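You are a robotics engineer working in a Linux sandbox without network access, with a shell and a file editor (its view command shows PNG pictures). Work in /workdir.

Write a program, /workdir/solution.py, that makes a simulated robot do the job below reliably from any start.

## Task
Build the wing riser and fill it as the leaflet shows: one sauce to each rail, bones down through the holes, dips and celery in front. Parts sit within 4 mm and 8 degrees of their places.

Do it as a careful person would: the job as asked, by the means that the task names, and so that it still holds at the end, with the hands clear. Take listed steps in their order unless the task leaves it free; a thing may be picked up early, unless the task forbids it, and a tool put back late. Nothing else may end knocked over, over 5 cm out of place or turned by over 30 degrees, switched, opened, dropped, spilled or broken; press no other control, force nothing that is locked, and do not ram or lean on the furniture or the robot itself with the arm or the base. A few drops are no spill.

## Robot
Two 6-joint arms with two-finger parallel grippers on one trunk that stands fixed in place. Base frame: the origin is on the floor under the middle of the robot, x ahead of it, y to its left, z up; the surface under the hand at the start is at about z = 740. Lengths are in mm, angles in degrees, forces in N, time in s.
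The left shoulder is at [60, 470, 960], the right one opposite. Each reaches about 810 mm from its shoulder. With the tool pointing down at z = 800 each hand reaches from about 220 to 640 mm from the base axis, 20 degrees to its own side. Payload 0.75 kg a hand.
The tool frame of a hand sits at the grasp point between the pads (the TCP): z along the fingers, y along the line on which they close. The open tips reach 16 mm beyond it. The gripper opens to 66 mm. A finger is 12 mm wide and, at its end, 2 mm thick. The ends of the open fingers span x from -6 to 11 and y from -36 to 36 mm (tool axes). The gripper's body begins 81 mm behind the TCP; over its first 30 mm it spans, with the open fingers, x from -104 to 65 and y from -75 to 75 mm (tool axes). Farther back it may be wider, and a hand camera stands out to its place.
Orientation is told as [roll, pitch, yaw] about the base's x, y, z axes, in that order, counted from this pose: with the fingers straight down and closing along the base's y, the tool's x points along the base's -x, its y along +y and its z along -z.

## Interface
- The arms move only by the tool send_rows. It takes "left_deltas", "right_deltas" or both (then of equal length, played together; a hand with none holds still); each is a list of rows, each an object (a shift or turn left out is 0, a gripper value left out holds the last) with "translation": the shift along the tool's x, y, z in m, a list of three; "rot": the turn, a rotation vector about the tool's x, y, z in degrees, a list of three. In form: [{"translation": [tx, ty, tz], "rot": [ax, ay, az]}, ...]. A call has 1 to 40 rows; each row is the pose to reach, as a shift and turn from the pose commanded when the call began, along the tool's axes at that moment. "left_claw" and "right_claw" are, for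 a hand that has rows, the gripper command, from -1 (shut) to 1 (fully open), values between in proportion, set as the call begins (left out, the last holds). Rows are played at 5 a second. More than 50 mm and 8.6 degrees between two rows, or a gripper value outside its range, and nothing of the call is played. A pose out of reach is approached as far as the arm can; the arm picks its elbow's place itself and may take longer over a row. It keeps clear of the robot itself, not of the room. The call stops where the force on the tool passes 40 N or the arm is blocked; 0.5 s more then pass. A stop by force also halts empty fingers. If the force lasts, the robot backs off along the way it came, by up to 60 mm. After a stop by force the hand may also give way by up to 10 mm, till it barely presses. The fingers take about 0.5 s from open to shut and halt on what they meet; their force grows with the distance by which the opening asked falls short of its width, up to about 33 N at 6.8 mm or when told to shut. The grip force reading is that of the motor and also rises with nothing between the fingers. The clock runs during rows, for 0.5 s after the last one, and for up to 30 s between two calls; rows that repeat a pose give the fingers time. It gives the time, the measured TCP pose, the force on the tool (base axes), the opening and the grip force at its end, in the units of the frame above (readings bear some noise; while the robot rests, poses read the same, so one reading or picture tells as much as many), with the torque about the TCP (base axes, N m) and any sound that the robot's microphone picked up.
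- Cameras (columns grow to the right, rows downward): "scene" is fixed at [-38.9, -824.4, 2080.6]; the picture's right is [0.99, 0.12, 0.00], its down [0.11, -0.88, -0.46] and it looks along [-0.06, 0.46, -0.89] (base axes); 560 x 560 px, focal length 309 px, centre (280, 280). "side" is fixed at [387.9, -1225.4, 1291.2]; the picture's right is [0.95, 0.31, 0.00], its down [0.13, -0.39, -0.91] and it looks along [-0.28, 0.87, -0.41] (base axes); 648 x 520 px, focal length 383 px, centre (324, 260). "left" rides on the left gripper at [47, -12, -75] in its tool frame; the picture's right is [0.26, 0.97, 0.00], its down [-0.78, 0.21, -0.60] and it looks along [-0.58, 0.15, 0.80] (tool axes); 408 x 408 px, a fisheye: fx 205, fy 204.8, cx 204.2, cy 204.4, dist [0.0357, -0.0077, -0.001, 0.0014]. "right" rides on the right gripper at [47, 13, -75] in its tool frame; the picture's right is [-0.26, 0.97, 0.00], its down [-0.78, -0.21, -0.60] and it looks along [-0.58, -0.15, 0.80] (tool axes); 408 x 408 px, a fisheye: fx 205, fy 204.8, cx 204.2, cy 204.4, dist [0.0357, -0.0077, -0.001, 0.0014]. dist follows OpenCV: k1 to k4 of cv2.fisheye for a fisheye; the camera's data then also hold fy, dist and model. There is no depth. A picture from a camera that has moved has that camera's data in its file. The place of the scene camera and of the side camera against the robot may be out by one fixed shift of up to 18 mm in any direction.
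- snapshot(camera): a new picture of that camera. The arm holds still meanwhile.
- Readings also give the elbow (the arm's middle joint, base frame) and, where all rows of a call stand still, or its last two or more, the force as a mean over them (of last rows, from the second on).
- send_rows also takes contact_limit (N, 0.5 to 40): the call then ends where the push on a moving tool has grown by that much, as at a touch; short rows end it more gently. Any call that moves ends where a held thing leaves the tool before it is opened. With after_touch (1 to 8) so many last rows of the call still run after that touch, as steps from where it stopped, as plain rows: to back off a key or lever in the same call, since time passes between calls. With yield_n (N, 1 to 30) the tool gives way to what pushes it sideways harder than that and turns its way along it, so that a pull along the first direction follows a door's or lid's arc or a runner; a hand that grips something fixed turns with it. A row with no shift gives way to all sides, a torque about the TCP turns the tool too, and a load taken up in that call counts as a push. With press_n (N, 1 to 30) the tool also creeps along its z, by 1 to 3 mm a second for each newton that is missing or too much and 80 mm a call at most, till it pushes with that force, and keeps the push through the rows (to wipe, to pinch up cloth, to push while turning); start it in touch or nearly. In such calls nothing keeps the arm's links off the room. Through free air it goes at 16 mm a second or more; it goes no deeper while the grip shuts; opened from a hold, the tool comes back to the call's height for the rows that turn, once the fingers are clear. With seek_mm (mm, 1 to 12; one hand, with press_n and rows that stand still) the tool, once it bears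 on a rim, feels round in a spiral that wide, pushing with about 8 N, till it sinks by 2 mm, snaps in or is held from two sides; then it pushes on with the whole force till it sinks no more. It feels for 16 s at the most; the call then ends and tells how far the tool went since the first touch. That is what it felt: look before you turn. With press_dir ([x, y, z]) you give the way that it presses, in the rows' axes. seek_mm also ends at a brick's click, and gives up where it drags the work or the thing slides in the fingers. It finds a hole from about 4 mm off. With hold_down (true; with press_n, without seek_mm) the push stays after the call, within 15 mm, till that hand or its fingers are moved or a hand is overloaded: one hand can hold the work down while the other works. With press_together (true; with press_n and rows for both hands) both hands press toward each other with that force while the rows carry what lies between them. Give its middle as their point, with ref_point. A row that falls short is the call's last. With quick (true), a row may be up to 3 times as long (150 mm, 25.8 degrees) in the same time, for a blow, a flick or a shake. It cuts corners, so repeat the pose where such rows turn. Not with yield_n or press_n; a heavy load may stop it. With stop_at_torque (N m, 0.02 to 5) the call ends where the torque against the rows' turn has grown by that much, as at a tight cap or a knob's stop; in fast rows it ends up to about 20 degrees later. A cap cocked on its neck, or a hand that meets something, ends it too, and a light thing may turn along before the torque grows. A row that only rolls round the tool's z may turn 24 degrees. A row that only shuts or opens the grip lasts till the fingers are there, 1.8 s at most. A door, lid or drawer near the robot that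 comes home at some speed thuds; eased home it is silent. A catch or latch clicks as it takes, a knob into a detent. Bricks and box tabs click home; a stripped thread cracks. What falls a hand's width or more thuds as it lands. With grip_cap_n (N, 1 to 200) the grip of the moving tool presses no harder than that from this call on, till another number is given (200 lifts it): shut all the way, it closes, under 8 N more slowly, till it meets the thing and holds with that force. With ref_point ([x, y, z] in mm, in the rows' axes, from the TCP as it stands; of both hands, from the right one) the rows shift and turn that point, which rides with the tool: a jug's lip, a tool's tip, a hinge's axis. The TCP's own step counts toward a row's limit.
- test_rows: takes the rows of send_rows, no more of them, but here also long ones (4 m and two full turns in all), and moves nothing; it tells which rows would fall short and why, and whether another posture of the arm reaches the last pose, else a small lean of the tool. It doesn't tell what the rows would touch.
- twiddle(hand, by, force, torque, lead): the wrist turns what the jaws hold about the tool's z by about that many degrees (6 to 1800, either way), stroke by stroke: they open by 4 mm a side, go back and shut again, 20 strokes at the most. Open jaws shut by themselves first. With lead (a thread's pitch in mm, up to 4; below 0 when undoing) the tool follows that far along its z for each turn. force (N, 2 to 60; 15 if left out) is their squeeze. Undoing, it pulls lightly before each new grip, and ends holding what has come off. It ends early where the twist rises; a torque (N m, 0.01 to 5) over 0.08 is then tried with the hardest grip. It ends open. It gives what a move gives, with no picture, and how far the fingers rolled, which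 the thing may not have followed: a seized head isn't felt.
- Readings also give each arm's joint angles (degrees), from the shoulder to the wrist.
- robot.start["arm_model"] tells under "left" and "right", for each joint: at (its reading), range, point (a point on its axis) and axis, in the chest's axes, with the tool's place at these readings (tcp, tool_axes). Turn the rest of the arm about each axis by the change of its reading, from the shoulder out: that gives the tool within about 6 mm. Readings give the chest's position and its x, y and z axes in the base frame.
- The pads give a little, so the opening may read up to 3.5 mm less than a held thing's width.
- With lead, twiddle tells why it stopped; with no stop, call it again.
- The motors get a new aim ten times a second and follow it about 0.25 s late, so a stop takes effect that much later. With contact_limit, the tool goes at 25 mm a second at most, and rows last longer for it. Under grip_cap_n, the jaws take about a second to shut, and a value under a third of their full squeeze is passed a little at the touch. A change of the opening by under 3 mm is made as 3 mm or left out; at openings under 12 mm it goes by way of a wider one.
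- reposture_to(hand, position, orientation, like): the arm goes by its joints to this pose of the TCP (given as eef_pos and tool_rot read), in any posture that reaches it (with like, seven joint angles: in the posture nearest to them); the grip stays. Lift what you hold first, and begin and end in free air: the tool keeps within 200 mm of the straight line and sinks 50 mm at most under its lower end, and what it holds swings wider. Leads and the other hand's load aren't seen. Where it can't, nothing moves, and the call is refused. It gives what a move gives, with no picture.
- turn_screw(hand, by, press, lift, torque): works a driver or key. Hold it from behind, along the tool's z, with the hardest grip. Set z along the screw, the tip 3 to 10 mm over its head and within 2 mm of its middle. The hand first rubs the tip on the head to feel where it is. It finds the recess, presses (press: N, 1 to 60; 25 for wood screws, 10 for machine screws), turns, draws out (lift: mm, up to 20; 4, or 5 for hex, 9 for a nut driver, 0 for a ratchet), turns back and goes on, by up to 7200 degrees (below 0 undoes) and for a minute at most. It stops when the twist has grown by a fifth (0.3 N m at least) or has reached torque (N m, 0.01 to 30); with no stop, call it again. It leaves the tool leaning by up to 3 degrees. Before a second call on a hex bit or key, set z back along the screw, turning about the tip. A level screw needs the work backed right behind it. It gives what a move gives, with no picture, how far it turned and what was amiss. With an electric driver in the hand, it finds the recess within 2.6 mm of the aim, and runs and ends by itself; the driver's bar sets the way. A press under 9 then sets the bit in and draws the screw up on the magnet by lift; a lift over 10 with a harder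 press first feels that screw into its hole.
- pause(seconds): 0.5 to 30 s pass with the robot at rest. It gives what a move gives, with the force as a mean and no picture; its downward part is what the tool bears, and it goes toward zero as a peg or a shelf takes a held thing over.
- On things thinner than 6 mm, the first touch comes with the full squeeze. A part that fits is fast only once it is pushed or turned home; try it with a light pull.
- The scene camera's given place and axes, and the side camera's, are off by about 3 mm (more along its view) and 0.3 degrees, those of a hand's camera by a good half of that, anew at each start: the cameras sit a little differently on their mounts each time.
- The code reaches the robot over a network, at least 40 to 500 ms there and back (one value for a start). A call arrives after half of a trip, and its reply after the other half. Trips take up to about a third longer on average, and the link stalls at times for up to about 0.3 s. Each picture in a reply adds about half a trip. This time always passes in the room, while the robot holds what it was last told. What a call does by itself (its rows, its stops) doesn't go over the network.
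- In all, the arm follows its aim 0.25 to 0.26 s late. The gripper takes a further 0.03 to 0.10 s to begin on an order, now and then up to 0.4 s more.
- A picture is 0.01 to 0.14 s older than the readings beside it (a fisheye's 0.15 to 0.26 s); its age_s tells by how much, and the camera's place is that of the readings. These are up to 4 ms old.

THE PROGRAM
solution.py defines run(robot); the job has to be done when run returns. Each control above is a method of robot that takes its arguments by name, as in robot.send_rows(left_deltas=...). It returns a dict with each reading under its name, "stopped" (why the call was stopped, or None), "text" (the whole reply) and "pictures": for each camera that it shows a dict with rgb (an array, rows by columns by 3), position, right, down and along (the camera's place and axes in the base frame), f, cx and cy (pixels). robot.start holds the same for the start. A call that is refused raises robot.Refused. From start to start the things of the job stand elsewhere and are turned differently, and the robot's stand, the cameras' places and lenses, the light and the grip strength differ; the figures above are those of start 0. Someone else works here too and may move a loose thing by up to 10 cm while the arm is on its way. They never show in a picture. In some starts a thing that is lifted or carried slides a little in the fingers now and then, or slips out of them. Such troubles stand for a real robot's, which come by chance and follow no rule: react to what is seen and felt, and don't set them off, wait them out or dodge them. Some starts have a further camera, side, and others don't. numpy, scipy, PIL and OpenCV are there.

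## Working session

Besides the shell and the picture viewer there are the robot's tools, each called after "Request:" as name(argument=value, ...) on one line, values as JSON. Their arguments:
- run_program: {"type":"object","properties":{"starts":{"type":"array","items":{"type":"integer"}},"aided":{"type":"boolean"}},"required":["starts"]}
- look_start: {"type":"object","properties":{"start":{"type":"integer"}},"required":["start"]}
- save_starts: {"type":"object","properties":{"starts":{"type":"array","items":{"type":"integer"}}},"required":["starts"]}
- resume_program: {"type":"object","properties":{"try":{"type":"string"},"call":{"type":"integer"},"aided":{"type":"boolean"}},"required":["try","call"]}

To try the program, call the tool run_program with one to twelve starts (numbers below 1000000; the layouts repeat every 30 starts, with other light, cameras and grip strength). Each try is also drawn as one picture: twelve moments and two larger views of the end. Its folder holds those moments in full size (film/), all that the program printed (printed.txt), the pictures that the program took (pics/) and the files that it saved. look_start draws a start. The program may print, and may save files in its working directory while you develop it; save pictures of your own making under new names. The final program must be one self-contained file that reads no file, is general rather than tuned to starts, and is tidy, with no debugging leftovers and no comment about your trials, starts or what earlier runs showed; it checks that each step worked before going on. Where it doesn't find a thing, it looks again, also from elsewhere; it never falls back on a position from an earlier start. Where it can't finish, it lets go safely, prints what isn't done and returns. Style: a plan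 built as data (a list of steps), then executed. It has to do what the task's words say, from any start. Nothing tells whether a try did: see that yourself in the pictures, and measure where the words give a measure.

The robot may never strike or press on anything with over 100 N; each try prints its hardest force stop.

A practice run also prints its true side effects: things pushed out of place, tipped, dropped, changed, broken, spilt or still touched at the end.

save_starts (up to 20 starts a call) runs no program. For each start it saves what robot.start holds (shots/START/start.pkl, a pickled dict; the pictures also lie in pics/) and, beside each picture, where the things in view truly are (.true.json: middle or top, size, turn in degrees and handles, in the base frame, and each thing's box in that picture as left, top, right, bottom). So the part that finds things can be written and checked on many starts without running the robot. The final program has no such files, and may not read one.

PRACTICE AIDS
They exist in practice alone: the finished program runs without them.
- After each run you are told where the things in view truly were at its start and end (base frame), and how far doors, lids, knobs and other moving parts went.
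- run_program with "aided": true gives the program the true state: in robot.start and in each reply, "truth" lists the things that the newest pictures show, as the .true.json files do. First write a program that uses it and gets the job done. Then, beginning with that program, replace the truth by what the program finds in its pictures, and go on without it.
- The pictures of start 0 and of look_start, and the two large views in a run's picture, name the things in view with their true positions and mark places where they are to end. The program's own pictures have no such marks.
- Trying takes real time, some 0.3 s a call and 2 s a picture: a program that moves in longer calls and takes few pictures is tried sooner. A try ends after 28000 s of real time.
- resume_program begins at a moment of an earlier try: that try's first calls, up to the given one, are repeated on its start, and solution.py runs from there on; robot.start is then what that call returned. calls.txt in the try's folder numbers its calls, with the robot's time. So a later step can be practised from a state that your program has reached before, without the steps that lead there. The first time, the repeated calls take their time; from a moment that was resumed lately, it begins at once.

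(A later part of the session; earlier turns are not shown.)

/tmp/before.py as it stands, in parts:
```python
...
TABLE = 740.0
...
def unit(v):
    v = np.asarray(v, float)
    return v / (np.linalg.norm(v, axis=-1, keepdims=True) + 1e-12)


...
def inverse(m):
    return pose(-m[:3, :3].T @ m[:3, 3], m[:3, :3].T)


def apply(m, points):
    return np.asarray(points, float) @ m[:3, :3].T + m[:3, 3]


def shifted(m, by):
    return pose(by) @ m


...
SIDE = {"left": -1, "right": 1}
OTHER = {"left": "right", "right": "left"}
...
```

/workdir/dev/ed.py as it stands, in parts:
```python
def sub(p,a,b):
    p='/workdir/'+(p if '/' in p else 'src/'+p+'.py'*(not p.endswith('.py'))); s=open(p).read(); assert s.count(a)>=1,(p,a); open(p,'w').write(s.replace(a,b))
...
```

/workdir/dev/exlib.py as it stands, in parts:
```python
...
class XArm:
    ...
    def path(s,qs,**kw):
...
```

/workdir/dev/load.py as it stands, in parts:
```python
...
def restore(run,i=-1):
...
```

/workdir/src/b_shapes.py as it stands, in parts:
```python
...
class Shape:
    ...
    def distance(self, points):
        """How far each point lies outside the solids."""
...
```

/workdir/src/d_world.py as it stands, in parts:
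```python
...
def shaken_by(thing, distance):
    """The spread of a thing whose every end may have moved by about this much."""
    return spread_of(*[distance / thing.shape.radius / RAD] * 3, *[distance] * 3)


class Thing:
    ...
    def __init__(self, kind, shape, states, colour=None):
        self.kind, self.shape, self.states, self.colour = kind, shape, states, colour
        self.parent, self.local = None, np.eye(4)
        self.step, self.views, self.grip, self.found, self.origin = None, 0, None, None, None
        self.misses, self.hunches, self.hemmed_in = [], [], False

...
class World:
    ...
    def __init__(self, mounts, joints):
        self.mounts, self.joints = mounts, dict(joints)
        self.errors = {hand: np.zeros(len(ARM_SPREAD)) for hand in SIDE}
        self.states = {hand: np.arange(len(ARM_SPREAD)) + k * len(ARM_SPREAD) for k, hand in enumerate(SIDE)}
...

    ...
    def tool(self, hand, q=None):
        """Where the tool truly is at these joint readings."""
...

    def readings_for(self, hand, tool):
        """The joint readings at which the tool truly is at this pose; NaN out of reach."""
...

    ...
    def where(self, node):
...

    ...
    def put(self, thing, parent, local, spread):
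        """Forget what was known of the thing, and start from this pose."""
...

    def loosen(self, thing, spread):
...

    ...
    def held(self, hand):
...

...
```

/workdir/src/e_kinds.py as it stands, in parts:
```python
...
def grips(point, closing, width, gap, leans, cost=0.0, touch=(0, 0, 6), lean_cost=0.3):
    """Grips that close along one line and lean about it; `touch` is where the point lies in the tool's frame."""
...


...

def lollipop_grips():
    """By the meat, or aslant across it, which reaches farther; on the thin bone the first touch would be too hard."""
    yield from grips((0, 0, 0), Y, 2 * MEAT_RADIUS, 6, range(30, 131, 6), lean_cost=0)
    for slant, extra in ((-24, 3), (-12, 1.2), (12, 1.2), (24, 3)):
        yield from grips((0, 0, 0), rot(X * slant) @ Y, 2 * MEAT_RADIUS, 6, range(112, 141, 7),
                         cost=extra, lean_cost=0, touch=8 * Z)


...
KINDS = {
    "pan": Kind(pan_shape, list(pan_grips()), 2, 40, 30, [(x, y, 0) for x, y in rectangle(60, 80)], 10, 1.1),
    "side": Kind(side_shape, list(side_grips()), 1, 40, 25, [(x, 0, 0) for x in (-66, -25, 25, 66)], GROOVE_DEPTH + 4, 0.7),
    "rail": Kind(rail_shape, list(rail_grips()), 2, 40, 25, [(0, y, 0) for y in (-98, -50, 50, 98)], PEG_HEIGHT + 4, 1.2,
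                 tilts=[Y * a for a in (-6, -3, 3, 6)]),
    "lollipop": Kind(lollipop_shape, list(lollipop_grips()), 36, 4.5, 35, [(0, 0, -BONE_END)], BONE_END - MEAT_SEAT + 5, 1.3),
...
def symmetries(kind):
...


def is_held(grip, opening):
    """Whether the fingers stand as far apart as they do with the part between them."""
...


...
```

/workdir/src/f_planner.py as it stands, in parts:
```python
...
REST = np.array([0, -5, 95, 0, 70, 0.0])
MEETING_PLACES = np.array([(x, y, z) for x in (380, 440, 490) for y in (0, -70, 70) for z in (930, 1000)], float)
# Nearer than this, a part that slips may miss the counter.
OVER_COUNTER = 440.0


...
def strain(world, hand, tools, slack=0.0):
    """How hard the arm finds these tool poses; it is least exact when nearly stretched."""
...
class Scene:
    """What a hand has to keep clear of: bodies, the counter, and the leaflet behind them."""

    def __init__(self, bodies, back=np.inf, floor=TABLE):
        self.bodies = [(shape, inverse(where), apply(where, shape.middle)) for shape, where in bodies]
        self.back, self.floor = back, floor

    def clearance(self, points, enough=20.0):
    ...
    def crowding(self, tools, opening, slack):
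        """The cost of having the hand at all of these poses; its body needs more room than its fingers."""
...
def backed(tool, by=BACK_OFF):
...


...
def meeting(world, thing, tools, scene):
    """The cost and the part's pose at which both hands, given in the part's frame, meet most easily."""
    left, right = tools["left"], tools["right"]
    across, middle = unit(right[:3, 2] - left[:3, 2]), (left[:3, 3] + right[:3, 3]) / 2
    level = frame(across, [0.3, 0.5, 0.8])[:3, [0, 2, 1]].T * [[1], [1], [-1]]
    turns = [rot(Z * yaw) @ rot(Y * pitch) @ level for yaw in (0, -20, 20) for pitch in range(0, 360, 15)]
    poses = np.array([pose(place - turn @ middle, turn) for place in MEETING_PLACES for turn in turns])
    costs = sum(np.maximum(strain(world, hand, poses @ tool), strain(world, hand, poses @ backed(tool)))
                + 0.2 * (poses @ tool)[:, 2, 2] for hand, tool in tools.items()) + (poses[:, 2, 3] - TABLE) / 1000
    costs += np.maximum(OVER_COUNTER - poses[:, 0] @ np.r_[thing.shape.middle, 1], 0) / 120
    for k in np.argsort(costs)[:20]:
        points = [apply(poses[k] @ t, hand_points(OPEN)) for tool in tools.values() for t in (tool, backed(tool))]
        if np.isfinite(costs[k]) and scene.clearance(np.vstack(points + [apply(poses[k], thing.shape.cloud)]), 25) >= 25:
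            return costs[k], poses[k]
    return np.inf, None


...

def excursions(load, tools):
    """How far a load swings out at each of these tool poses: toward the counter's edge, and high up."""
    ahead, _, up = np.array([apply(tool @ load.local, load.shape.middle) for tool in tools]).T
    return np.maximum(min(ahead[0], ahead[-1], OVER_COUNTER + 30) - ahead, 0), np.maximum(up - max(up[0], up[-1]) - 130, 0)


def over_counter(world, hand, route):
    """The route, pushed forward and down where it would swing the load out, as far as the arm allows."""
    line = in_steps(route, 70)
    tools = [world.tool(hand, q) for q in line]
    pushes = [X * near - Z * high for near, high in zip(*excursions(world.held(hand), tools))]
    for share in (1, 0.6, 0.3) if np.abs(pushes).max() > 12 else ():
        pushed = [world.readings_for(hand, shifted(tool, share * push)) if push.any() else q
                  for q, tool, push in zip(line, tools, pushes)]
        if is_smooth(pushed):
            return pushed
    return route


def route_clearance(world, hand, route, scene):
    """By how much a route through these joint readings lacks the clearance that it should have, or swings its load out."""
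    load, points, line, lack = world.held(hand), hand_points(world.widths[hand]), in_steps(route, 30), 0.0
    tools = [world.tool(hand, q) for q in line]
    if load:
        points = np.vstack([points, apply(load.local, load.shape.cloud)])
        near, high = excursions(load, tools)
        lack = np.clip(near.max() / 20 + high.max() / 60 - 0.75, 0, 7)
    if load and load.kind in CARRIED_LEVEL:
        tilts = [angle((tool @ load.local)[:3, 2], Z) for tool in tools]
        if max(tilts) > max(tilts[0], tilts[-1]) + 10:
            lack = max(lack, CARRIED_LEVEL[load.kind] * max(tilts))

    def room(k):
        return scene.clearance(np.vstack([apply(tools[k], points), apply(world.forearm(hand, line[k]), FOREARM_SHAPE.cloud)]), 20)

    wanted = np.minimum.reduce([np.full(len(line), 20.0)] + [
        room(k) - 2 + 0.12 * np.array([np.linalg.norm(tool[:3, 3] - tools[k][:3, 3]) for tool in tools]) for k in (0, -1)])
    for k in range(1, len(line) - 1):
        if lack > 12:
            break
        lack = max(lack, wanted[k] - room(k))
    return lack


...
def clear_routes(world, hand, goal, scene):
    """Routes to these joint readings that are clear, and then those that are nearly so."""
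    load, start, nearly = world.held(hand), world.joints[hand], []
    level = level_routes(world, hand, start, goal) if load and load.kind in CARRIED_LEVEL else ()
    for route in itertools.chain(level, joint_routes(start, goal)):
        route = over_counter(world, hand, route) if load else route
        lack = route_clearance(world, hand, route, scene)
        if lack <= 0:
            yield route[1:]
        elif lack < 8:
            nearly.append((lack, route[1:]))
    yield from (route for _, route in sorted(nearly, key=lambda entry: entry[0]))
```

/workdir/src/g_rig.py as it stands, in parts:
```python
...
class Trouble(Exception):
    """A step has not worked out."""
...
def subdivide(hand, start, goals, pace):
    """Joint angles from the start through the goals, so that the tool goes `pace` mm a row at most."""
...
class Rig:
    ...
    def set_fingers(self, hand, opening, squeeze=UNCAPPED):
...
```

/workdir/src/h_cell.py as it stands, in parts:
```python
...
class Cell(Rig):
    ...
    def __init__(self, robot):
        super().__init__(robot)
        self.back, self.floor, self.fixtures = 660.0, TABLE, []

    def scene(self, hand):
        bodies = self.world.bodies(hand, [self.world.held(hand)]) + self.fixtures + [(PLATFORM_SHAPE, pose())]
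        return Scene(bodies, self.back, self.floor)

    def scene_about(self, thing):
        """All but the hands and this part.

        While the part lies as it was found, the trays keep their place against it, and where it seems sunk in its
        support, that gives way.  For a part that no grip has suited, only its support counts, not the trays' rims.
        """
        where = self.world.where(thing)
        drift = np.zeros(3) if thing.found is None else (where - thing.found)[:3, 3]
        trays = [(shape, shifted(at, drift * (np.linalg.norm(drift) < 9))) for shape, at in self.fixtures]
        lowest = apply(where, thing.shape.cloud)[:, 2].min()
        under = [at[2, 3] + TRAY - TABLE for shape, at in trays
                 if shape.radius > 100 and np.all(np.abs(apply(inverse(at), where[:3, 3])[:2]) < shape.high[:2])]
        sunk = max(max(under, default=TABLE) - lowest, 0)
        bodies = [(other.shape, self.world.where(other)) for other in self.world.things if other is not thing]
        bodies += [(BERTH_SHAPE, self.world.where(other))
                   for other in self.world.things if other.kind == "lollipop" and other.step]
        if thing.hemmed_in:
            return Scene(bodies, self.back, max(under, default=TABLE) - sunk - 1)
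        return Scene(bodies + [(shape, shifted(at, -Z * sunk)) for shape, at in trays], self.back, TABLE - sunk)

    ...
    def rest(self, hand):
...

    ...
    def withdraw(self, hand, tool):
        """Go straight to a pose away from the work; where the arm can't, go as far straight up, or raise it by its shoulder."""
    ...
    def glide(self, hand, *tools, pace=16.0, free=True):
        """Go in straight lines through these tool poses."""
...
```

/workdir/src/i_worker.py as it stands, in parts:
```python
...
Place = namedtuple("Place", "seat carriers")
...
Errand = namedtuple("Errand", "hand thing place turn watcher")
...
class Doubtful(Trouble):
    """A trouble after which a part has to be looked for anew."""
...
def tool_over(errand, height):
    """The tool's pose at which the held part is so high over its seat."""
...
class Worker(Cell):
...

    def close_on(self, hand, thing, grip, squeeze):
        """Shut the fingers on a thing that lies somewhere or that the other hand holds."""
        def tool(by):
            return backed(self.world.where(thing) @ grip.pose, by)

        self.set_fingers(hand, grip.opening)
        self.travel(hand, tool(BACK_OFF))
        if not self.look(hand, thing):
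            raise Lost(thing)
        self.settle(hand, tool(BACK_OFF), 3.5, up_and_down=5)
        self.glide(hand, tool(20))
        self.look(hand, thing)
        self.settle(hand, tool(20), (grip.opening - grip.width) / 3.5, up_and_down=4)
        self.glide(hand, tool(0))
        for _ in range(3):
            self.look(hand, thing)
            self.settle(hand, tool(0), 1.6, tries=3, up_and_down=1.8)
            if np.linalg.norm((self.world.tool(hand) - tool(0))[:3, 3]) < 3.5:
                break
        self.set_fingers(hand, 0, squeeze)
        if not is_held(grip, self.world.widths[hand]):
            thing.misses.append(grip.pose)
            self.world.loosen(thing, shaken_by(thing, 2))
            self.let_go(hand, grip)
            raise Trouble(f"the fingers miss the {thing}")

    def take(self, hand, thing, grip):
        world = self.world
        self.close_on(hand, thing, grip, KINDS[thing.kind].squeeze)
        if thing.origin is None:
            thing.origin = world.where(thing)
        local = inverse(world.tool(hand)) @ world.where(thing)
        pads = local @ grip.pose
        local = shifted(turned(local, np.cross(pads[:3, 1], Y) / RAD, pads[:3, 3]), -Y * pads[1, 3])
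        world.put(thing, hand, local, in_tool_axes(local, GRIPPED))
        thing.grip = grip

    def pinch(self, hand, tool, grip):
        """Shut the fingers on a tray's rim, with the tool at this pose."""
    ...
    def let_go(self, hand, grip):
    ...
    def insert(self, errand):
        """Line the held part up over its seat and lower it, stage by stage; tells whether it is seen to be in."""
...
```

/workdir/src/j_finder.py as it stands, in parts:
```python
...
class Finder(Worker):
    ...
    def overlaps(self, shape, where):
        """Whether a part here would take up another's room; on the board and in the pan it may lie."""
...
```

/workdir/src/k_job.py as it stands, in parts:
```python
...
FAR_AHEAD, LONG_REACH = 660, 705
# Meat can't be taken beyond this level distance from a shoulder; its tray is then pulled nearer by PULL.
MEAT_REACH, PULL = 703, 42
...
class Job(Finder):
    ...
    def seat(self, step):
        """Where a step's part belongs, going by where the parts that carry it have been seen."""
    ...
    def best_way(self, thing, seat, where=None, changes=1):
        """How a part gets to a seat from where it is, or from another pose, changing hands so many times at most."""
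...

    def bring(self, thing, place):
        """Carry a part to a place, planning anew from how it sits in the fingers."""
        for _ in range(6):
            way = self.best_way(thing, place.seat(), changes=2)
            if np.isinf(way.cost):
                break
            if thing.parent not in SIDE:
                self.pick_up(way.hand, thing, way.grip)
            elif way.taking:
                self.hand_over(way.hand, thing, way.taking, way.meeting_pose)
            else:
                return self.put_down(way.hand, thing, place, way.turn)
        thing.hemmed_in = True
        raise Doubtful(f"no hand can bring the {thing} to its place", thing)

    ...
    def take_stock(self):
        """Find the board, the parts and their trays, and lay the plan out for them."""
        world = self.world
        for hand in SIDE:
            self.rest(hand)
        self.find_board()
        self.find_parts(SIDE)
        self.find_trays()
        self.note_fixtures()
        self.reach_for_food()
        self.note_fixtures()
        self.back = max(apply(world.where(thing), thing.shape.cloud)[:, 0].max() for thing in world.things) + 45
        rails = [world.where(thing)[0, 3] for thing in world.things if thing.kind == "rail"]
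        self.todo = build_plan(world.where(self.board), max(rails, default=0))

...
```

View /workdir/runs/043_start343/film.png

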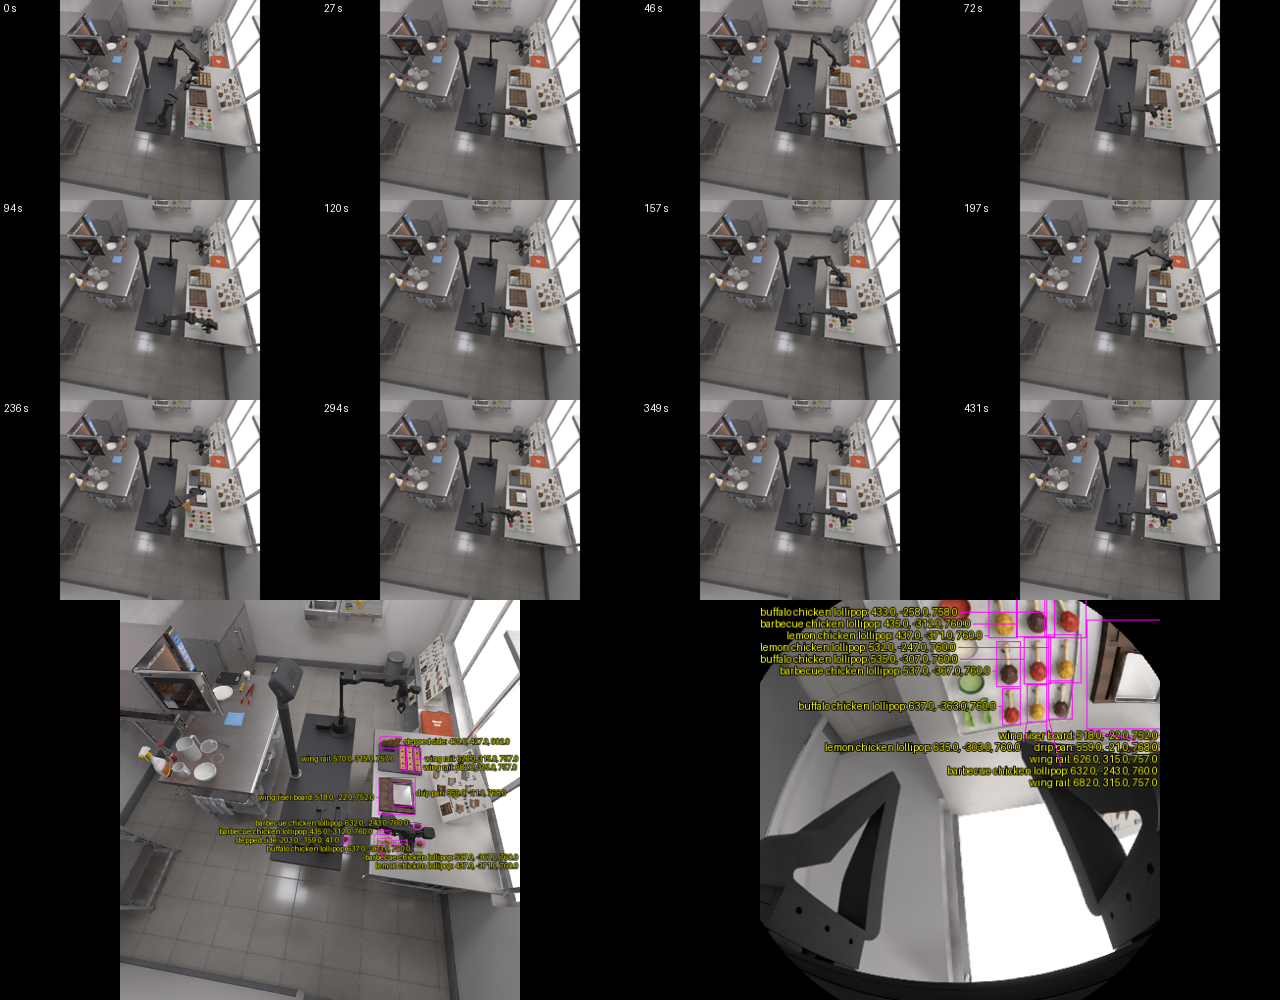

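```bash
cd /workdir && cat > /tmp/a1.py <<'E'
import sys; sys.path.insert(0,'/workdir/dev')
from load import *
job=restore('043_start343',7); W=job.world; th=W.held('right'); step=job.todo[0]
way=job.best_way(th,job.seat(step),changes=2)
er=Errand('right',th,Place(lambda:job.seat(step),[job.board]),way.turn,None)
goal=job.readings_for('right',tool_over(er,KINDS['side'].entry+14))
print('start',W.joints['right'],'goal',goal)
for k,r in enumerate(itertools.islice(clear_routes(W,'right',goal,job.scene('right')),2)):
    rows=subdivide('right',W.joints['right'],r,28)
    print('route',k,len(r),len(rows))
    for i,q in enumerate(rows):
        if i%2: continue
        T=W.tool('right',q); P=apply(T@th.local,th.shape.cloud); print(i+1,apply(T@th.local,th.shape.middle).round(),'low',P[:,2].min().round(),'near',P[:,0].min().round(), q.round())
j=restore('043_start343',8); print('at stop',j.world.tool('right')[:3,3])
for i in (11,12,13):
    j=restore('043_start343',i); print(i,[(t.kind,j.world.where(t)[:3,3].round()) for t in j.world.things if t.kind=='side'])
E
python3 /tmp/a1.py; sed -n '/def overlaps/,/^    def [a-np-z]/p' src/j_finder.py; grep -n "overlaps" src/*
```

```text
start [ 38.7   29.59  86.98  55.96  40.8  -85.91] goal [  49.42   45.82   92.57 -112.48   49.3   144.19]
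route 0 24 48
1 [441. -14. 940.] low 860.0 near 432.0 [ 39.  27.  87.  56.  41. -86.]
3 [441. -15. 987.] low 910.0 near 431.0 [ 39.  23.  87.  56.  41. -86.]
5 [ 440.  -18. 1028.] low 955.0 near 428.0 [ 38.  19.  87.  57.  41. -87.]
7 [ 439.  -24. 1037.] low 962.0 near 426.0 [ 39.  17.  87.  52.  41. -81.]
9 [ 440.  -35. 1015.] low 934.0 near 424.0 [ 39.  18.  86.  42.  42. -67.]
11 [440. -48. 989.] low 904.0 near 419.0 [ 40.  18.  87.  33.  42. -54.]
13 [442. -63. 966.] low 879.0 near 411.0 [ 41.  19.  88.  23.  42. -41.]
15 [448. -79. 947.] low 858.0 near 407.0 [ 41.  20.  88.  14.  43. -28.]
17 [456. -95. 932.] low 842.0 near 405.0 [ 42.  21.  89.   4.  43. -16.]
19 [ 466. -111.  920.] low 830.0 near 406.0 [43. 21. 89. -5. 44. -3.]
21 [ 477. -126.  912.] low 823.0 near 408.0 [ 43.  22.  89. -14.  44.  10.]
23 [ 489. -140.  908.] low 819.0 near 413.0 [ 44.  23.  90. -24.  45.  23.]
25 [ 501. -151.  907.] low 820.0 near 420.0 [ 44.  24.  90. -33.  45.  36.]
27 [ 514. -160.  910.] low 825.0 near 429.0 [ 45.  25.  90. -42.  46.  48.]
29 [ 527. -165.  915.] low 833.0 near 440.0 [ 46.  26.  91. -52.  46.  61.]
31 [ 539. -167.  923.] low 845.0 near 453.0 [ 46.  27.  91. -61.  47.  74.]
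33 [ 550. -165.  933.] low 859.0 near 467.0 [ 47.  28.  91. -70.  47.  87.]
35 [ 559. -159.  944.] low 875.0 near 480.0 [ 47.  29.  91. -80.  48.  99.]
37 [ 565. -148.  956.] low 893.0 near 492.0 [ 48.  30.  92. -89.  48. 112.]
39 [ 570. -135.  968.] low 907.0 near 501.0 [ 49.  30.  92. -98.  49. 125.]
41 [ 571. -117.  979.] low 913.0 near 502.0 [  49.   31.   92. -108.   49.  138.]
43 [ 570. -107.  960.] low 892.0 near 501.0 [  49.   34.   93. -112.   49.  144.]
45 [ 569. -108.  910.] low 846.0 near 500.0 [  49.   39.   93. -112.   49.  144.]
47 [ 565. -113.  861.] low 800.0 near 496.0 [  49.   43.   93. -112.   49.  144.]
route 1 20 44
1 [441. -14. 936.] low 856.0 near 432.0 [ 39.  28.  87.  56.  41. -86.]
3 [440. -21. 946.] low 864.0 near 430.0 [ 39.  26.  87.  50.  41. -78.]
5 [439. -38. 925.] low 839.0 near 424.0 [ 40.  26.  87.  39.  42. -63.]
7 [440. -56. 909.] low 820.0 near 413.0 [ 40.  26.  88.  28.  42. -48.]
9 [443. -76. 897.] low 807.0 near 406.0 [ 41.  25.  88.  17.  43. -32.]
11 [452. -96. 889.] low 799.0 near 403.0 [ 42.  25.  89.   5.  43. -17.]
13 [ 464. -115.  887.] low 797.0 near 404.0 [43. 25. 89. -6. 44. -2.]
15 [ 478. -132.  890.] low 800.0 near 408.0 [ 43.  25.  89. -17.  44.  14.]
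17 [ 494. -147.  898.] low 810.0 near 416.0 [ 44.  25.  90. -28.  45.  29.]
19 [ 510. -158.  911.] low 825.0 near 426.0 [ 45.  25.  90. -39.  46.  44.]
21 [ 526. -164.  928.] low 846.0 near 440.0 [ 45.  24.  91. -51.  46.  60.]
23 [ 541. -166.  950.] low 872.0 near 456.0 [ 46.  24.  91. -62.  47.  75.]
25 [ 553. -163.  974.] low 903.0 near 473.0 [ 47.  24.  91. -73.  47.  90.]
27 [ 561. -155. 1000.] low 937.0 near 488.0 [ 48.  24.  92. -84.  48. 106.]
29 [ 566. -142. 1028.] low 965.0 near 497.0 [ 48.  24.  92. -96.  48. 121.]
31 [ 566. -129. 1043.] low 974.0 near 498.0 [  49.   25.   93. -106.   49.  135.]
33 [ 564. -115. 1046.] low 973.0 near 496.0 [  49.   26.   94. -115.   51.  149.]
35 [ 569. -109. 1011.] low 941.0 near 500.0 [  49.   29.   93. -112.   49.  144.]
37 [ 570. -107.  972.] low 904.0 near 501.0 [  49.   33.   93. -112.   49.  144.]
39 [ 570. -107.  933.] low 867.0 near 501.0 [  49.   37.   93. -112.   49.  144.]
41 [ 568. -109.  894.] low 831.0 near 499.0 [  49.   40.   93. -112.   49.  144.]
43 [ 565. -113.  856.] low 796.0 near 496.0 [  49.   44.   93. -112.   49.  144.]
at stop [437.15 -68.73 984.32]
11 [('side', array([468., 430., 744.]))]
12 [('side', array([468., 430., 744.]))]
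13 [('side', array([468., 430., 744.])), ('side', array([469., 430., 744.]))]
    def overlaps(self, shape, where):
        """Whether a part here would take up another's room; on the board and in the pan it may lie."""
        cloud = apply(where, shape.cloud)
        return any((other.shape.distance(apply(inverse(self.world.where(other)), cloud))
                    < (-5 if other.kind in ("board", "pan") else 1)).mean() > 0.12 for other in self.world.things)

    def view(self, hand, picture, spot):
src/j_finder.py:140:    def overlaps(self, shape, where):
src/j_finder.py:198:                        if not self.overlaps(thing.shape, where))
src/j_finder.py:233:                    guesses = [guess for guess in guesses if not self.overlaps(new[-1].shape, guess[0])]
```

```bash
cd /workdir && sed -n 146,256p src/j_finder.py; cat dev/rp.py | head -30; python3 - <<'E'
import sys; sys.path.insert(0,'/workdir/dev')
from load import *
job=restore('043_start343',3); W=job.world
for t in W.things: P=apply(W.where(t),t.shape.cloud); print(t.kind,round(t.shape.radius),P[:,0].min().round(),end='; ')
print(job.back)
E
```

```text
    def view(self, hand, picture, spot):
        """Check the known things against a picture, and keep it for the search."""
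        world = self.world
        for thing in sorted(world.things, key=lambda thing: -thing.views):
            if np.linalg.norm(world.where(thing)[:3, 3] - world.camera(hand)[:3, 3]) < 420:
                fit, good = world.observe(hand, picture, thing, edges=0.55, inside=0.65)
                good = good or self.catch_up(hand, picture, thing)
                thing.views = min(thing.views + 1, 3) if good else thing.views - (fit.seen > 25)
        return View(hand, world.joints[hand], picture, world.camera(hand), TopView(picture, world.camera(hand), spot))

    def fit(self, view, thing, where, spread):
        back = inverse(view.camera)
        return match(view.picture, thing.shape, back @ where, [(s, back @ at) for s, at in self.world.bodies(view.hand)], spread)

    def support(self, views, thing, where):
        """How many edge samples speak for this pose in all the pictures, less those against; 0 if it doesn't convince."""
        fits = [fit for view in views for fit in [self.fit(view, thing, where, BETWEEN_VIEWS)] if fit.seen > 15]
        seen, edges, inside = np.reshape([(fit.seen, fit.edges, fit.inside) for fit in fits], (-1, 3)).T
        if ((edges > 0.65) & (inside > 0.7)).sum() < 2 or seen @ edges < 0.6 * seen.sum() or seen @ inside < 0.7 * seen.sum():
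            return 0
        return seen @ (edges - 0.3 - 2 * (1 - inside))

    def fuse(self, views, thing, where, sigmas):
        """The pose near this one that suits the pictures best, taking them in turn; None if the first doesn't show it."""
        spread = level_spread(where, sigmas)
        for view in views:
            fit = self.fit(view, thing, where, spread + BETWEEN_VIEWS / 4)
            if fit.seen > 20 and fit.edges > 0.55 and fit.inside > 0.7:
                damping = np.linalg.inv(np.eye(6) + fit.information @ BETWEEN_VIEWS / 4)
                pull = (fit.information + np.linalg.inv(spread + BETWEEN_VIEWS / 4)) @ fit.twist
                spread = np.linalg.inv(np.linalg.inv(spread) + damping @ fit.information)
                where = where @ small_pose(spread @ damping @ pull)
            elif view is views[0]:
                return None
        return where

    def ways_to_lie(self, thing):
        """How a part that has left its tray may lie: on the counter, on the board or on the riser."""
        tops = [TABLE + 2, TABLE + BOARD_THICKNESS]
        if thing.kind in ("rail", "lollipop") and any(other.step and other.kind == "side" for other in self.world.things):
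            tops += [tops[1] + top - GROOVE_DEPTH + RAIL_THICKNESS for top in STEP_TOPS]
        return [shifted(rest, Z * top) for top in tops for rest in RESTING.get(thing.kind, [pose()])]

    def guesses(self, views, wanted, astray):
        """Lists of poses, each with its sigmas, at which parts of one sort seem to be; the likelier list comes first."""
        thing, turns = wanted[0], [views[k:] + views[:k] for k in range(len(views))]
        loose = [FLAT, LEANING if thing.kind == "cup" else ASTRAY]
        ends = [pose(), END_FOR_END] if thing.kind == "side" else [pose()]

        def proposed(lying, choice):
            for order in turns:
                free = (where for where in itertools.islice(order[0].top.proposals(thing, lying), 12)
                        if not self.overlaps(thing.shape, where))
                for where, end, sigmas in itertools.product(itertools.islice(free, 4), ends, choice):
                    yield self.fuse(order if choice is loose else order[:1], thing, where @ end, sigmas), sigmas

        lying, sigmas = LYING[thing.kind]
        yield [*proposed(lying, [sigmas]), *((self.fuse(order, thing, where, sigmas), sigmas) for each in wanted
                                             for where in each.hunches for sigmas in loose for order in turns)]
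        for lying in self.ways_to_lie(thing) * astray:
            yield list(proposed(lying, loose))

    def likelihood(self, thing, where, sigmas):
        """A part lies flat rather than leaning, and it doesn't hover."""
        if sigmas not in (ASTRAY, LEANING):
            return 1
        scene = Scene([(other.shape, self.world.where(other)) for other in self.world.things] + self.fixtures)
        return 0.85 if scene.clearance(apply(where, thing.shape.cloud)) < 5 else 0.6

    def search(self, views, astray):
        """Give up the loose things that the pictures contradict, and look in them for the missing ones."""
        world, new = self.world, []
        for thing in [thing for thing in world.things if thing.views <= 0 and not thing.step and thing is not self.board]:
            self.forget(thing)
        for sort in dict.fromkeys((thing.kind, thing.colour) for thing in self.missing):
            wanted = [thing for thing in self.missing if (thing.kind, thing.colour) == sort]
            for guesses in self.guesses(views, wanted, astray):
                guesses = [guess for guess in guesses if guess[0] is not None]
                while wanted and guesses:
                    scores = [self.support(views, wanted[0], where) * self.likelihood(wanted[0], where, sigmas)
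                              for where, sigmas in guesses]
                    if max(scores) <= 0:
                        break
                    new.append(wanted.pop())
                    self.suppose(new[-1], *guesses[np.argmax(scores)])
                    self.missing.remove(new[-1])
                    world.things.append(new[-1])
                    guesses = [guess for guess in guesses if not self.overlaps(new[-1].shape, guess[0])]
                if not wanted:
                    break
        for view in views:
            now = world.joints[view.hand]
            world.moved(view.hand, view.joints)
            for thing in new:
                thing.views += world.observe(view.hand, view.picture, thing, edges=0.6, inside=0.7)[1]
            world.moved(view.hand, now)

    def forget(self, thing, *hunches):
        """Count a part as missing, with poses at which it is worth looking for it first."""
        thing.hunches = [self.world.where(thing), *hunches]
        thing.parent, thing.step, thing.found, thing.views = None, None, None, 0
        self.world.things.remove(thing)
        self.missing.append(thing)

    def look_over(self, hand, spots, swings, astray):
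        pictures = ((self.survey(hand, spot, swing), spot) for spot, swing in zip(spots, swings))
        self.search([self.view(hand, picture, spot) for picture, spot in pictures if picture], astray)
        self.rest(hand)

    def find_parts(self, hands, astray=False):
        """Look over the counter on both sides of the board till every part has been seen twice."""
# rp.py RUN state [n]: replay the pictures of a put phase through check_hold
from dv import *
def replay(run,si,n=99,verbose=True):
    D=getrun(run); SS=pickle.load(open(f'/workdir/runs/{run}/states.pkl','rb')); job=restore(run,si); W=job.world
    hand=[h for h in SIDE if W.held(h)][0]; t=W.held(hand); step=job.todo[0]; car=job.carriers(step)
    Q=[d for d in D if SS[si]['call']<d['call']<=SS[si+1]['call']]
    def picture(h):
        d=Q.pop(0); assert d['hand']==h
        return pic_of(d)
    job.picture=picture; l0=t.local.copy(); out=[]
    while Q and n:
        n-=1
        if Q[0]['hand']!=hand or not is_held(t.grip,Q[0]['width']): break
        w=OTHER[hand] if len(Q)>1 and Q[1]['hand']!=hand else None
        for h in SIDE:
            if np.abs(W.joints[h]-Q[0]['joints'][h]).max()>0: W.moved(h,Q[0]['joints'][h])
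        W.widths[hand]=Q[0]['width']
        if w: W.widths[w]=Q[1]['width']
        c=Q[0]['call']; OPT.clear(); seen=job.check_hold(hand,*car,watcher=w,carried=not out)
        seat=job.seat(step); turn=min(symmetries(t.kind),key=lambda s:np.linalg.norm(twist_of(inverse(seat@s)@W.where(t))[:3])); seat=seat@turn
        inh=twist_of(t.local@inverse(l0)); off=W.where(t)[:3,3]-seat[:3,3]; r=twist_of(inverse(seat)@W.where(t))[:3]
        out.append((inh,off,r))
        if verbose: print(c,'inhand',inh.round(1),'off',off.round(1),'rot',r.round(1),'play',W.errors[hand][PLAY][3:].round(1),' '.join(OPT))
    return out
OPT=[]
_cmp=World.compare
def compare(s,h,p,t,extra=0.0):
    r=_cmp(s,h,p,t,extra)
    if not np.isscalar(extra) and t.parent in SIDE and len(OPT)<4: OPT.append('%d/%.2f/%.0f'%(r[0].seen,r[0].edges,r[0].misfit))
    return r
board 181 393.0; pan 107 400.0; rail 115 551.0; rail 115 607.0; rail 115 663.0; side 91 399.0; side 91 399.0; cup 37 468.0; cup 37 398.0; cup 37 539.0; lollipop 49 399.0; lollipop 49 598.0; lollipop 49 494.0; lollipop 49 499.0; lollipop 49 397.0; lollipop 49 594.0; lollipop 49 394.0; lollipop 49 600.0; lollipop 49 497.0; celery 34 621.0; celery 34 620.0; 744.3077164904606
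```

```bash
cd /workdir && cp -r src /tmp/src_042 && cat > /tmp/e1.py <<'E'
import sys; sys.path.insert(0,'/workdir/dev')
from ed import *
# keep loads inland, by the layout
sub('f_planner','''MEETING_PLACES = np.array([(x, y, z) for x in (380, 440, 490) for y in (0, -70, 70) for z in (930, 1000)], float)
# Nearer than this, a part that slips may miss the counter.
OVER_COUNTER = 440.0
''','''# Where the hands may meet, with x counted from the front of the parts.
MEETING_PLACES = np.array([(x, y, z) for x in (30, 90, 140) for y in (0, -70, 70) for z in (930, 1000)], float)
''')
sub('f_planner','''    def __init__(self, bodies, back=np.inf, floor=TABLE):
        self.bodies = [(shape, inverse(where), apply(where, shape.middle)) for shape, where in bodies]
        self.back, self.floor = back, floor
''','''    def __init__(self, bodies, back=np.inf, floor=TABLE, front=0.0):
        self.bodies = [(shape, inverse(where), apply(where, shape.middle)) for shape, where in bodies]
        self.back, self.floor, self.front = back, floor, front

    def inland(self, thing):
        """Nearer than this x, a part that slips may miss the counter, which ends a little before the front of the parts."""
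        return self.front + 65 + 0.7 * thing.shape.radius
''')
sub('f_planner','for place in MEETING_PLACES for turn','for place in MEETING_PLACES + X * scene.front for turn')
sub('f_planner','np.maximum(OVER_COUNTER - poses[:, 0] @ np.r_[thing.shape.middle, 1], 0) / 120','np.maximum(scene.inland(thing) - poses[:, 0] @ np.r_[thing.shape.middle, 1], 0) / 100')
sub('f_planner','def excursions(load, tools):','def excursions(load, tools, scene):')
sub('f_planner','''    return np.maximum(min(ahead[0], ahead[-1], OVER_COUNTER + 30) - ahead, 0), np.maximum(up - max(up[0], up[-1]) - 130, 0)''',
'''    return (np.maximum(min(ahead[0], ahead[-1], scene.inland(load) + 20) - ahead, 0),
            np.maximum(up - max(up[0], up[-1]) - 130, 0))''')
sub('f_planner','def over_counter(world, hand, route):','def over_counter(world, hand, route, scene):')
sub('f_planner','excursions(world.held(hand), tools))','excursions(world.held(hand), tools, scene))')
sub('f_planner','near, high = excursions(load, tools)','near, high = excursions(load, tools, scene)')
sub('f_planner','over_counter(world, hand, route) if','over_counter(world, hand, route, scene) if')
sub('h_cell','self.back, self.floor, self.fixtures = 660.0, TABLE, []','self.front, self.back, self.floor, self.fixtures = 350.0, 660.0, TABLE, []')
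sub('h_cell','return Scene(bodies, self.back, self.floor)','return Scene(bodies, self.back, self.floor, self.front)')
sub('h_cell','max(under, default=TABLE) - sunk - 1)','max(under, default=TABLE) - sunk - 1, self.front)')
sub('h_cell','self.back, TABLE - sunk)','self.back, TABLE - sunk, self.front)')
sub('k_job','''        self.back = max(apply(world.where(thing), thing.shape.cloud)[:, 0].max() for thing in world.things) + 45
''','''        ahead = np.vstack([apply(world.where(thing), thing.shape.cloud) for thing in world.things])[:, 0]
        self.front, self.back = ahead.min(), ahead.max() + 45
''')
# no part is found twice
sub('j_finder','''    def overlaps(self, shape, where):
        """Whether a part here would take up another's room; on the board and in the pan it may lie."""
        cloud = apply(where, shape.cloud)
        return any((other.shape.distance(apply(inverse(self.world.where(other)), cloud))
                    < (-5 if other.kind in ("board", "pan") else 1)).mean() > 0.12 for other in self.world.things)
''','''    def overlaps(self, thing, where, others):
        """Whether a part here would take up another's room; on the board and in the pan it may lie."""
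        cloud = apply(where, thing.shape.cloud)
        return any((other.shape.distance(apply(inverse(self.world.where(other)), cloud))
                    < (-5 if other.kind in ("board", "pan") else 1)).mean() > 0.12 for other in others)
''')
sub('j_finder','self.overlaps(thing.shape, where))','self.overlaps(thing, where, self.world.things))')
sub('j_finder','self.overlaps(new[-1].shape, guess[0])]','self.overlaps(new[-1], guess[0], world.things)]')
sub('j_finder','''                guesses = [guess for guess in guesses if guess[0] is not None]
''','''                alike = [thing for thing in world.things if (thing.kind, thing.colour) == sort]
                guesses = [guess for guess in guesses if guess[0] is not None and not self.overlaps(wanted[0], guess[0], alike)]
''')
# rake
sub('e_kinds','''def lollipop_grips():''','''def rail_rakes():
    """Spread fingers that lean over the rail, with their tips behind its +x edge."""
    for lean in range(20, 51, 5):
        yield from grips((22 + 0.36 * lean, 0, 5), Y, 50, 5, [-lean], touch=(4, 0, 17), lean_cost=3)


def lollipop_grips():''')
sub('i_worker','''    def close_on(self, hand, thing, grip, squeeze):
        """Shut the fingers on a thing that lies somewhere or that the other hand holds."""
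''','''    def reach_in(self, hand, thing, grip):
        """Bring the open fingers to their places at a thing that lies somewhere or that the other hand holds."""
''')
sub('i_worker','''                break
        self.set_fingers(hand, 0, squeeze)
        if not is_held(grip, self.world.widths[hand]):
            thing.misses.append(grip.pose)
            self.world.loosen(thing, shaken_by(thing, 2))
            self.let_go(hand, grip)
            raise Trouble(f"the fingers miss the {thing}")

    def take(self, hand, thing, grip):
        world = self.world
        self.close_on(hand, thing, grip, KINDS[thing.kind].squeeze)
''','''                break

    def take(self, hand, thing, grip):
        world = self.world
        self.reach_in(hand, thing, grip)
        self.set_fingers(hand, 0, KINDS[thing.kind].squeeze)
        if not is_held(grip, world.widths[hand]):
            thing.misses.append(grip.pose)
            world.loosen(thing, shaken_by(thing, 2))
            self.let_go(hand, grip)
            raise Trouble(f"the fingers miss the {thing}")
''')
sub('k_job','''    def bring(self, thing, place):''','''    def rake_nearer(self, rail):
        """Draw a rail that lies far off toward the robot, if its way is free and a hand can get behind it."""
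        world, where = self.world, self.world.where(rail)
        turn = max(symmetries("rail"), key=lambda turn: (where @ turn)[0, 0])
        pull = -RAKE_STROKE * unit((where @ turn)[:3, 0] * [1, 1, 0])
        scene = Scene([(other.shape, world.where(other)) for other in world.things if other is not rail] + self.fixtures,
                      self.back + RAKE_STROKE)

        def cost(hand, grip):
            tool = where @ grip.pose
            tools = np.array([backed(tool), tool, shifted(tool, pull)])
            return grip.cost + strain(world, hand, tools, 0.1).max() + scene.crowding(shifted(tools, Z * 3), grip.opening, 0.2)

        rakes = [grip._replace(pose=turn @ grip.pose) for grip in rail_rakes()]
        hand, grip = min(itertools.product(SIDE, rakes), key=lambda option: cost(*option))
        way = np.vstack([apply(shifted(where, share * pull + Z * 5), rail.shape.cloud) for share in (0.25, 0.5, 0.75, 1)])
        if np.isfinite(cost(hand, grip)) and scene.clearance(way) > 0:
            self.rest(OTHER[hand])
            self.reach_in(hand, rail, grip)
            self.glide(hand, shifted(world.tool(hand), pull), pace=3, free=False)
            world.put(rail, None, shifted(world.where(rail), 0.9 * pull), shaken_by(rail, 3))
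            self.withdraw(hand, backed(world.tool(hand)))
            raise Doubtful("the rail had to be drawn nearer", rail)

    def bring(self, thing, place):''')
sub('k_job','''        thing.hemmed_in = True
''','''        if thing.kind == "rail" and thing.parent is None and self.world.where(thing)[0, 3] > FAR_AHEAD:
            self.rake_nearer(thing)
        thing.hemmed_in = True
''')
sub('k_job','''# Meat can't be taken beyond''','''# A rail that no grip reaches is drawn nearer by this much at a time.
RAKE_STROKE = 42
# Meat can't be taken beyond''')
E
python3 /tmp/e1.py && grep -n "close_on\|OVER_COUNTER" src/* dev/dbg.py dev/load.py; sed -n 51,125p dev/dbg.py | cut -c1-260; sed -n '/def put(/,/^    def [a-oq-z]/p' src/d_world.py
```

```text
def snap(job,tag):
    W=job.world; ix=lambda n:(W.things.index(n) if n in W.things else None) if isinstance(n,Thing) else n
    STATES.append(dict(tag=tag,call=ROBOT.calls,mounts=W.mounts,joints=dict(W.joints),errors={h:e.copy() for h,e in W.errors.items()},cov=W.covariance.astype(np.float64).copy(),widths=dict(W.widths),back=job.back,states=[t.states for t in W.things],extra=[(t.v
      things=[(t.kind,t.colour,ix(t.parent),t.local.copy(),tuple(t.step) if t.step else None) for t in W.things],todo=[tuple(s) for s in getattr(job,'todo',[])],command=dict(job.command),way=dict(job.way),bias={h:b.copy() for h,b in job.bias.items()}))
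def at(job): return 'c%d p%d t%.0f'%(ROBOT.calls,len(DUMP),job.reply['time'])
def wrap_method(cls,name,before=None,after=None):
    f=getattr(cls,name)
    def g(self,*a,**k):
        if before: before(self,*a,**k)
        r=f(self,*a,**k)
        if after: after(self,r,*a,**k)
        return r
    setattr(cls,name,g)
LAST={}
def lean(W,thing,grip): return angle((W.where(thing)@grip.pose)[:3,2],-Z)
wrap_method(Job,'best_way',after=lambda s,r,*a,**k:LAST.update(cost=r.cost))
wrap_method(Job,'carry_out',lambda s,step:(snap(s,'step'),log('#%d %s cpu%.0f STEP %d %s %s'%(len(STATES)-1,at(s),time.process_time(),20-len(s.todo),step.kind,step.colour))))
wrap_method(Job,'pick_up',lambda s,h,t,g:log('  %s pick %s cost %.1f lean %.0f at %s w%.1f'%(at(s),h[0],LAST['cost'],lean(s.world,t,g),g.pose[:3,3],g.width)))
wrap_method(Job,'hand_over',lambda s,h,t,g,m:(snap(s,'over'),log('  #%d %s over cost %.1f at %s'%(len(STATES)-1,at(s),LAST['cost'],g.pose[:3,3]))))
wrap_method(Job,'take',after=lambda s,r,h,t,g:log('    %s took w%.1f f%.1f local %s'%(at(s),s.world.widths[h],s.reply[h+'_finger_force'],twist_of(t.local@g.pose))))
def put(s,h,t,p,turn):
    snap(s,'put'); LAST.update(seat=lambda:p.seat()@turn,hand=h,thing=t); log('  #%d %s put %s cost %.1f tilt %.0f'%(len(STATES)-1,at(s),h[0],LAST['cost'],angle(turn[:3,2],Z)))
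def state(s,tag):
    W=s.world; t=LAST['thing']; h=LAST['hand']; seat=LAST['seat'](); d=twist_of(inverse(seat)@W.where(t))
    log('    %s %s off %s rot %s w%.1f F%s'%(at(s),tag,W.where(t)[:3,3]-seat[:3,3],d[:3],W.widths[h],np.round(s.reply[h+'_ft_force'])))
wrap_method(Job,'put_down',put,lambda s,*a:(state(s,'free'),LAST.pop('thing')))
wrap_method(Job,'release',after=lambda s,r,e:goes_through_hole(e) and (state(s,'released'),log('      true',true_tilt(s,e.thing))))
wrap_method(Job,'straighten_meat',lambda s,e,g:log('    %s STRAIGHTEN'%at(s)),lambda s,r,e,g:log('    straightened',r,true_tilt(s,e.thing)))
wrap_method(Job,'seat_meat',lambda s,e,**k:log('    seat meat, true',true_tilt(s,e.thing)))
def true_tilt(s,thing):
    c=s.world.where(thing)[:3,3]-22.8*Z
    T=[t for t in tlist(ROBOT.truth) if 'lolli' in t['name']] if ROBOT.truth else []
    return T and min(T,key=lambda t:np.linalg.norm(t['centre']-c))['tilt']
wrap_method(Job,'run_in',after=lambda s,*a:LAST.update(tag='over'))
wrap_method(Job,'feel_down',after=lambda s,*a:LAST.update(tag='FELT'))
wrap_method(Job,'follow',after=lambda s,r,h,g,pace=0,free=1:pace==4 and LAST.update(tag='FELT'))
wrap_method(Job,'creep',after=lambda s,*a:LAST.update(tag='DOWN'))
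wrap_method(Job,'check_hold',after=lambda s,r,h,*b,watcher=None,**k:(r.count(s.world.held(h))<1+bool(watcher) and log('    %s hold seen %d of %d'%(at(s),r.count(s.world.held(h)),1+bool(watcher))),LAST.get('tag') and 'thing' in LAST and state(s,LAST.pop('tag')+
wrap_method(Job,'pinch',after=lambda s,r,h,t,g:(log('  %s pinched at %s off %s w%.1f F%s'%(at(s),t[:3,3],(s.world.tool(h)-t)[:3,3],s.world.widths[h],s.reply[h+'_ft_force'])),s.picture(h)))
wrap_method(Job,'find_trays',after=lambda s,r:log('  trays',{k:twist_of(p).round(1)[2:5].tolist() for k,p in s.trays.items()}))
wrap_method(Job,'recover',lambda s,t:(snap(s,'trouble'),log('  #%d %s TROUBLE %s'%(len(STATES)-1,at(s),t)),TROUBLES.append('%d:%s'%(20-len(s.todo),str(t)[:70]))))
wrap_method(Job,'search',lambda s,v,a:(snap(s,'search'),LAST.update(cpu=time.process_time(),n=len(s.world.things))),after=lambda s,r,v,a:log('  #%d %s searched %.0fs %s missing %s'%(len(STATES)-1,at(s),time.process_time()-LAST['cpu'],[(str(t),twist_of(t.local)
wrap_method(Job,'inspect',after=lambda s,r:log('  %s inspected'%at(s),[str(t) for t in r],'; '.join('%s v%d %.1f %.1f %.0f'%(t.kind[:3],t.views,*miss(t,s.world.where(t),s.seat(t.step))) for t in s.world.things if t.step)))
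wrap_method(Job,'let_go',lambda s,h,g:log('    %s let go at w%.1f %s F%s'%(at(s),s.world.widths[h],s.world.tool(h)[:3,3],s.reply[h+'_ft_force'])))
wrap_method(Job,'catch_up',after=lambda s,r,h,p,t:r and log('    %s caught up %s'%(at(s),t)))
_compare=World.compare
def compare(self,hand,picture,thing,extra=0.0):
    r=_compare(self,hand,picture,thing,extra)
    if sys._getframe(1).f_code.co_name=='inspect': DUMP[picture.idx].setdefault('votes',[]).append((str(thing),*r[0][2:]))
    return r
World.compare=compare
wrap_method(Job,'__init__',after=lambda s,*a:LAST.update(job=s))
TROUBLES=[]
_run=run
def run(robot):
    global ROBOT
    import traceback
    ROBOT=Proxy(robot)
    try: _run(ROBOT)
    except Exception as e: log(traceback.format_exc()); print('CRASH',repr(e))
    job=LAST['job']; print(at(job),'cpu%.0f'%time.process_time(),TROUBLES[:8]); snap(job,'end'); dump()
    def put(self, thing, parent, local, spread):
        """Forget what was known of the thing, and start from this pose."""
        thing.parent, thing.local = parent, local
        self.covariance[thing.states] = self.covariance[:, thing.states] = 0
        self.loosen(thing, spread)

    def loosen(self, thing, spread):
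```

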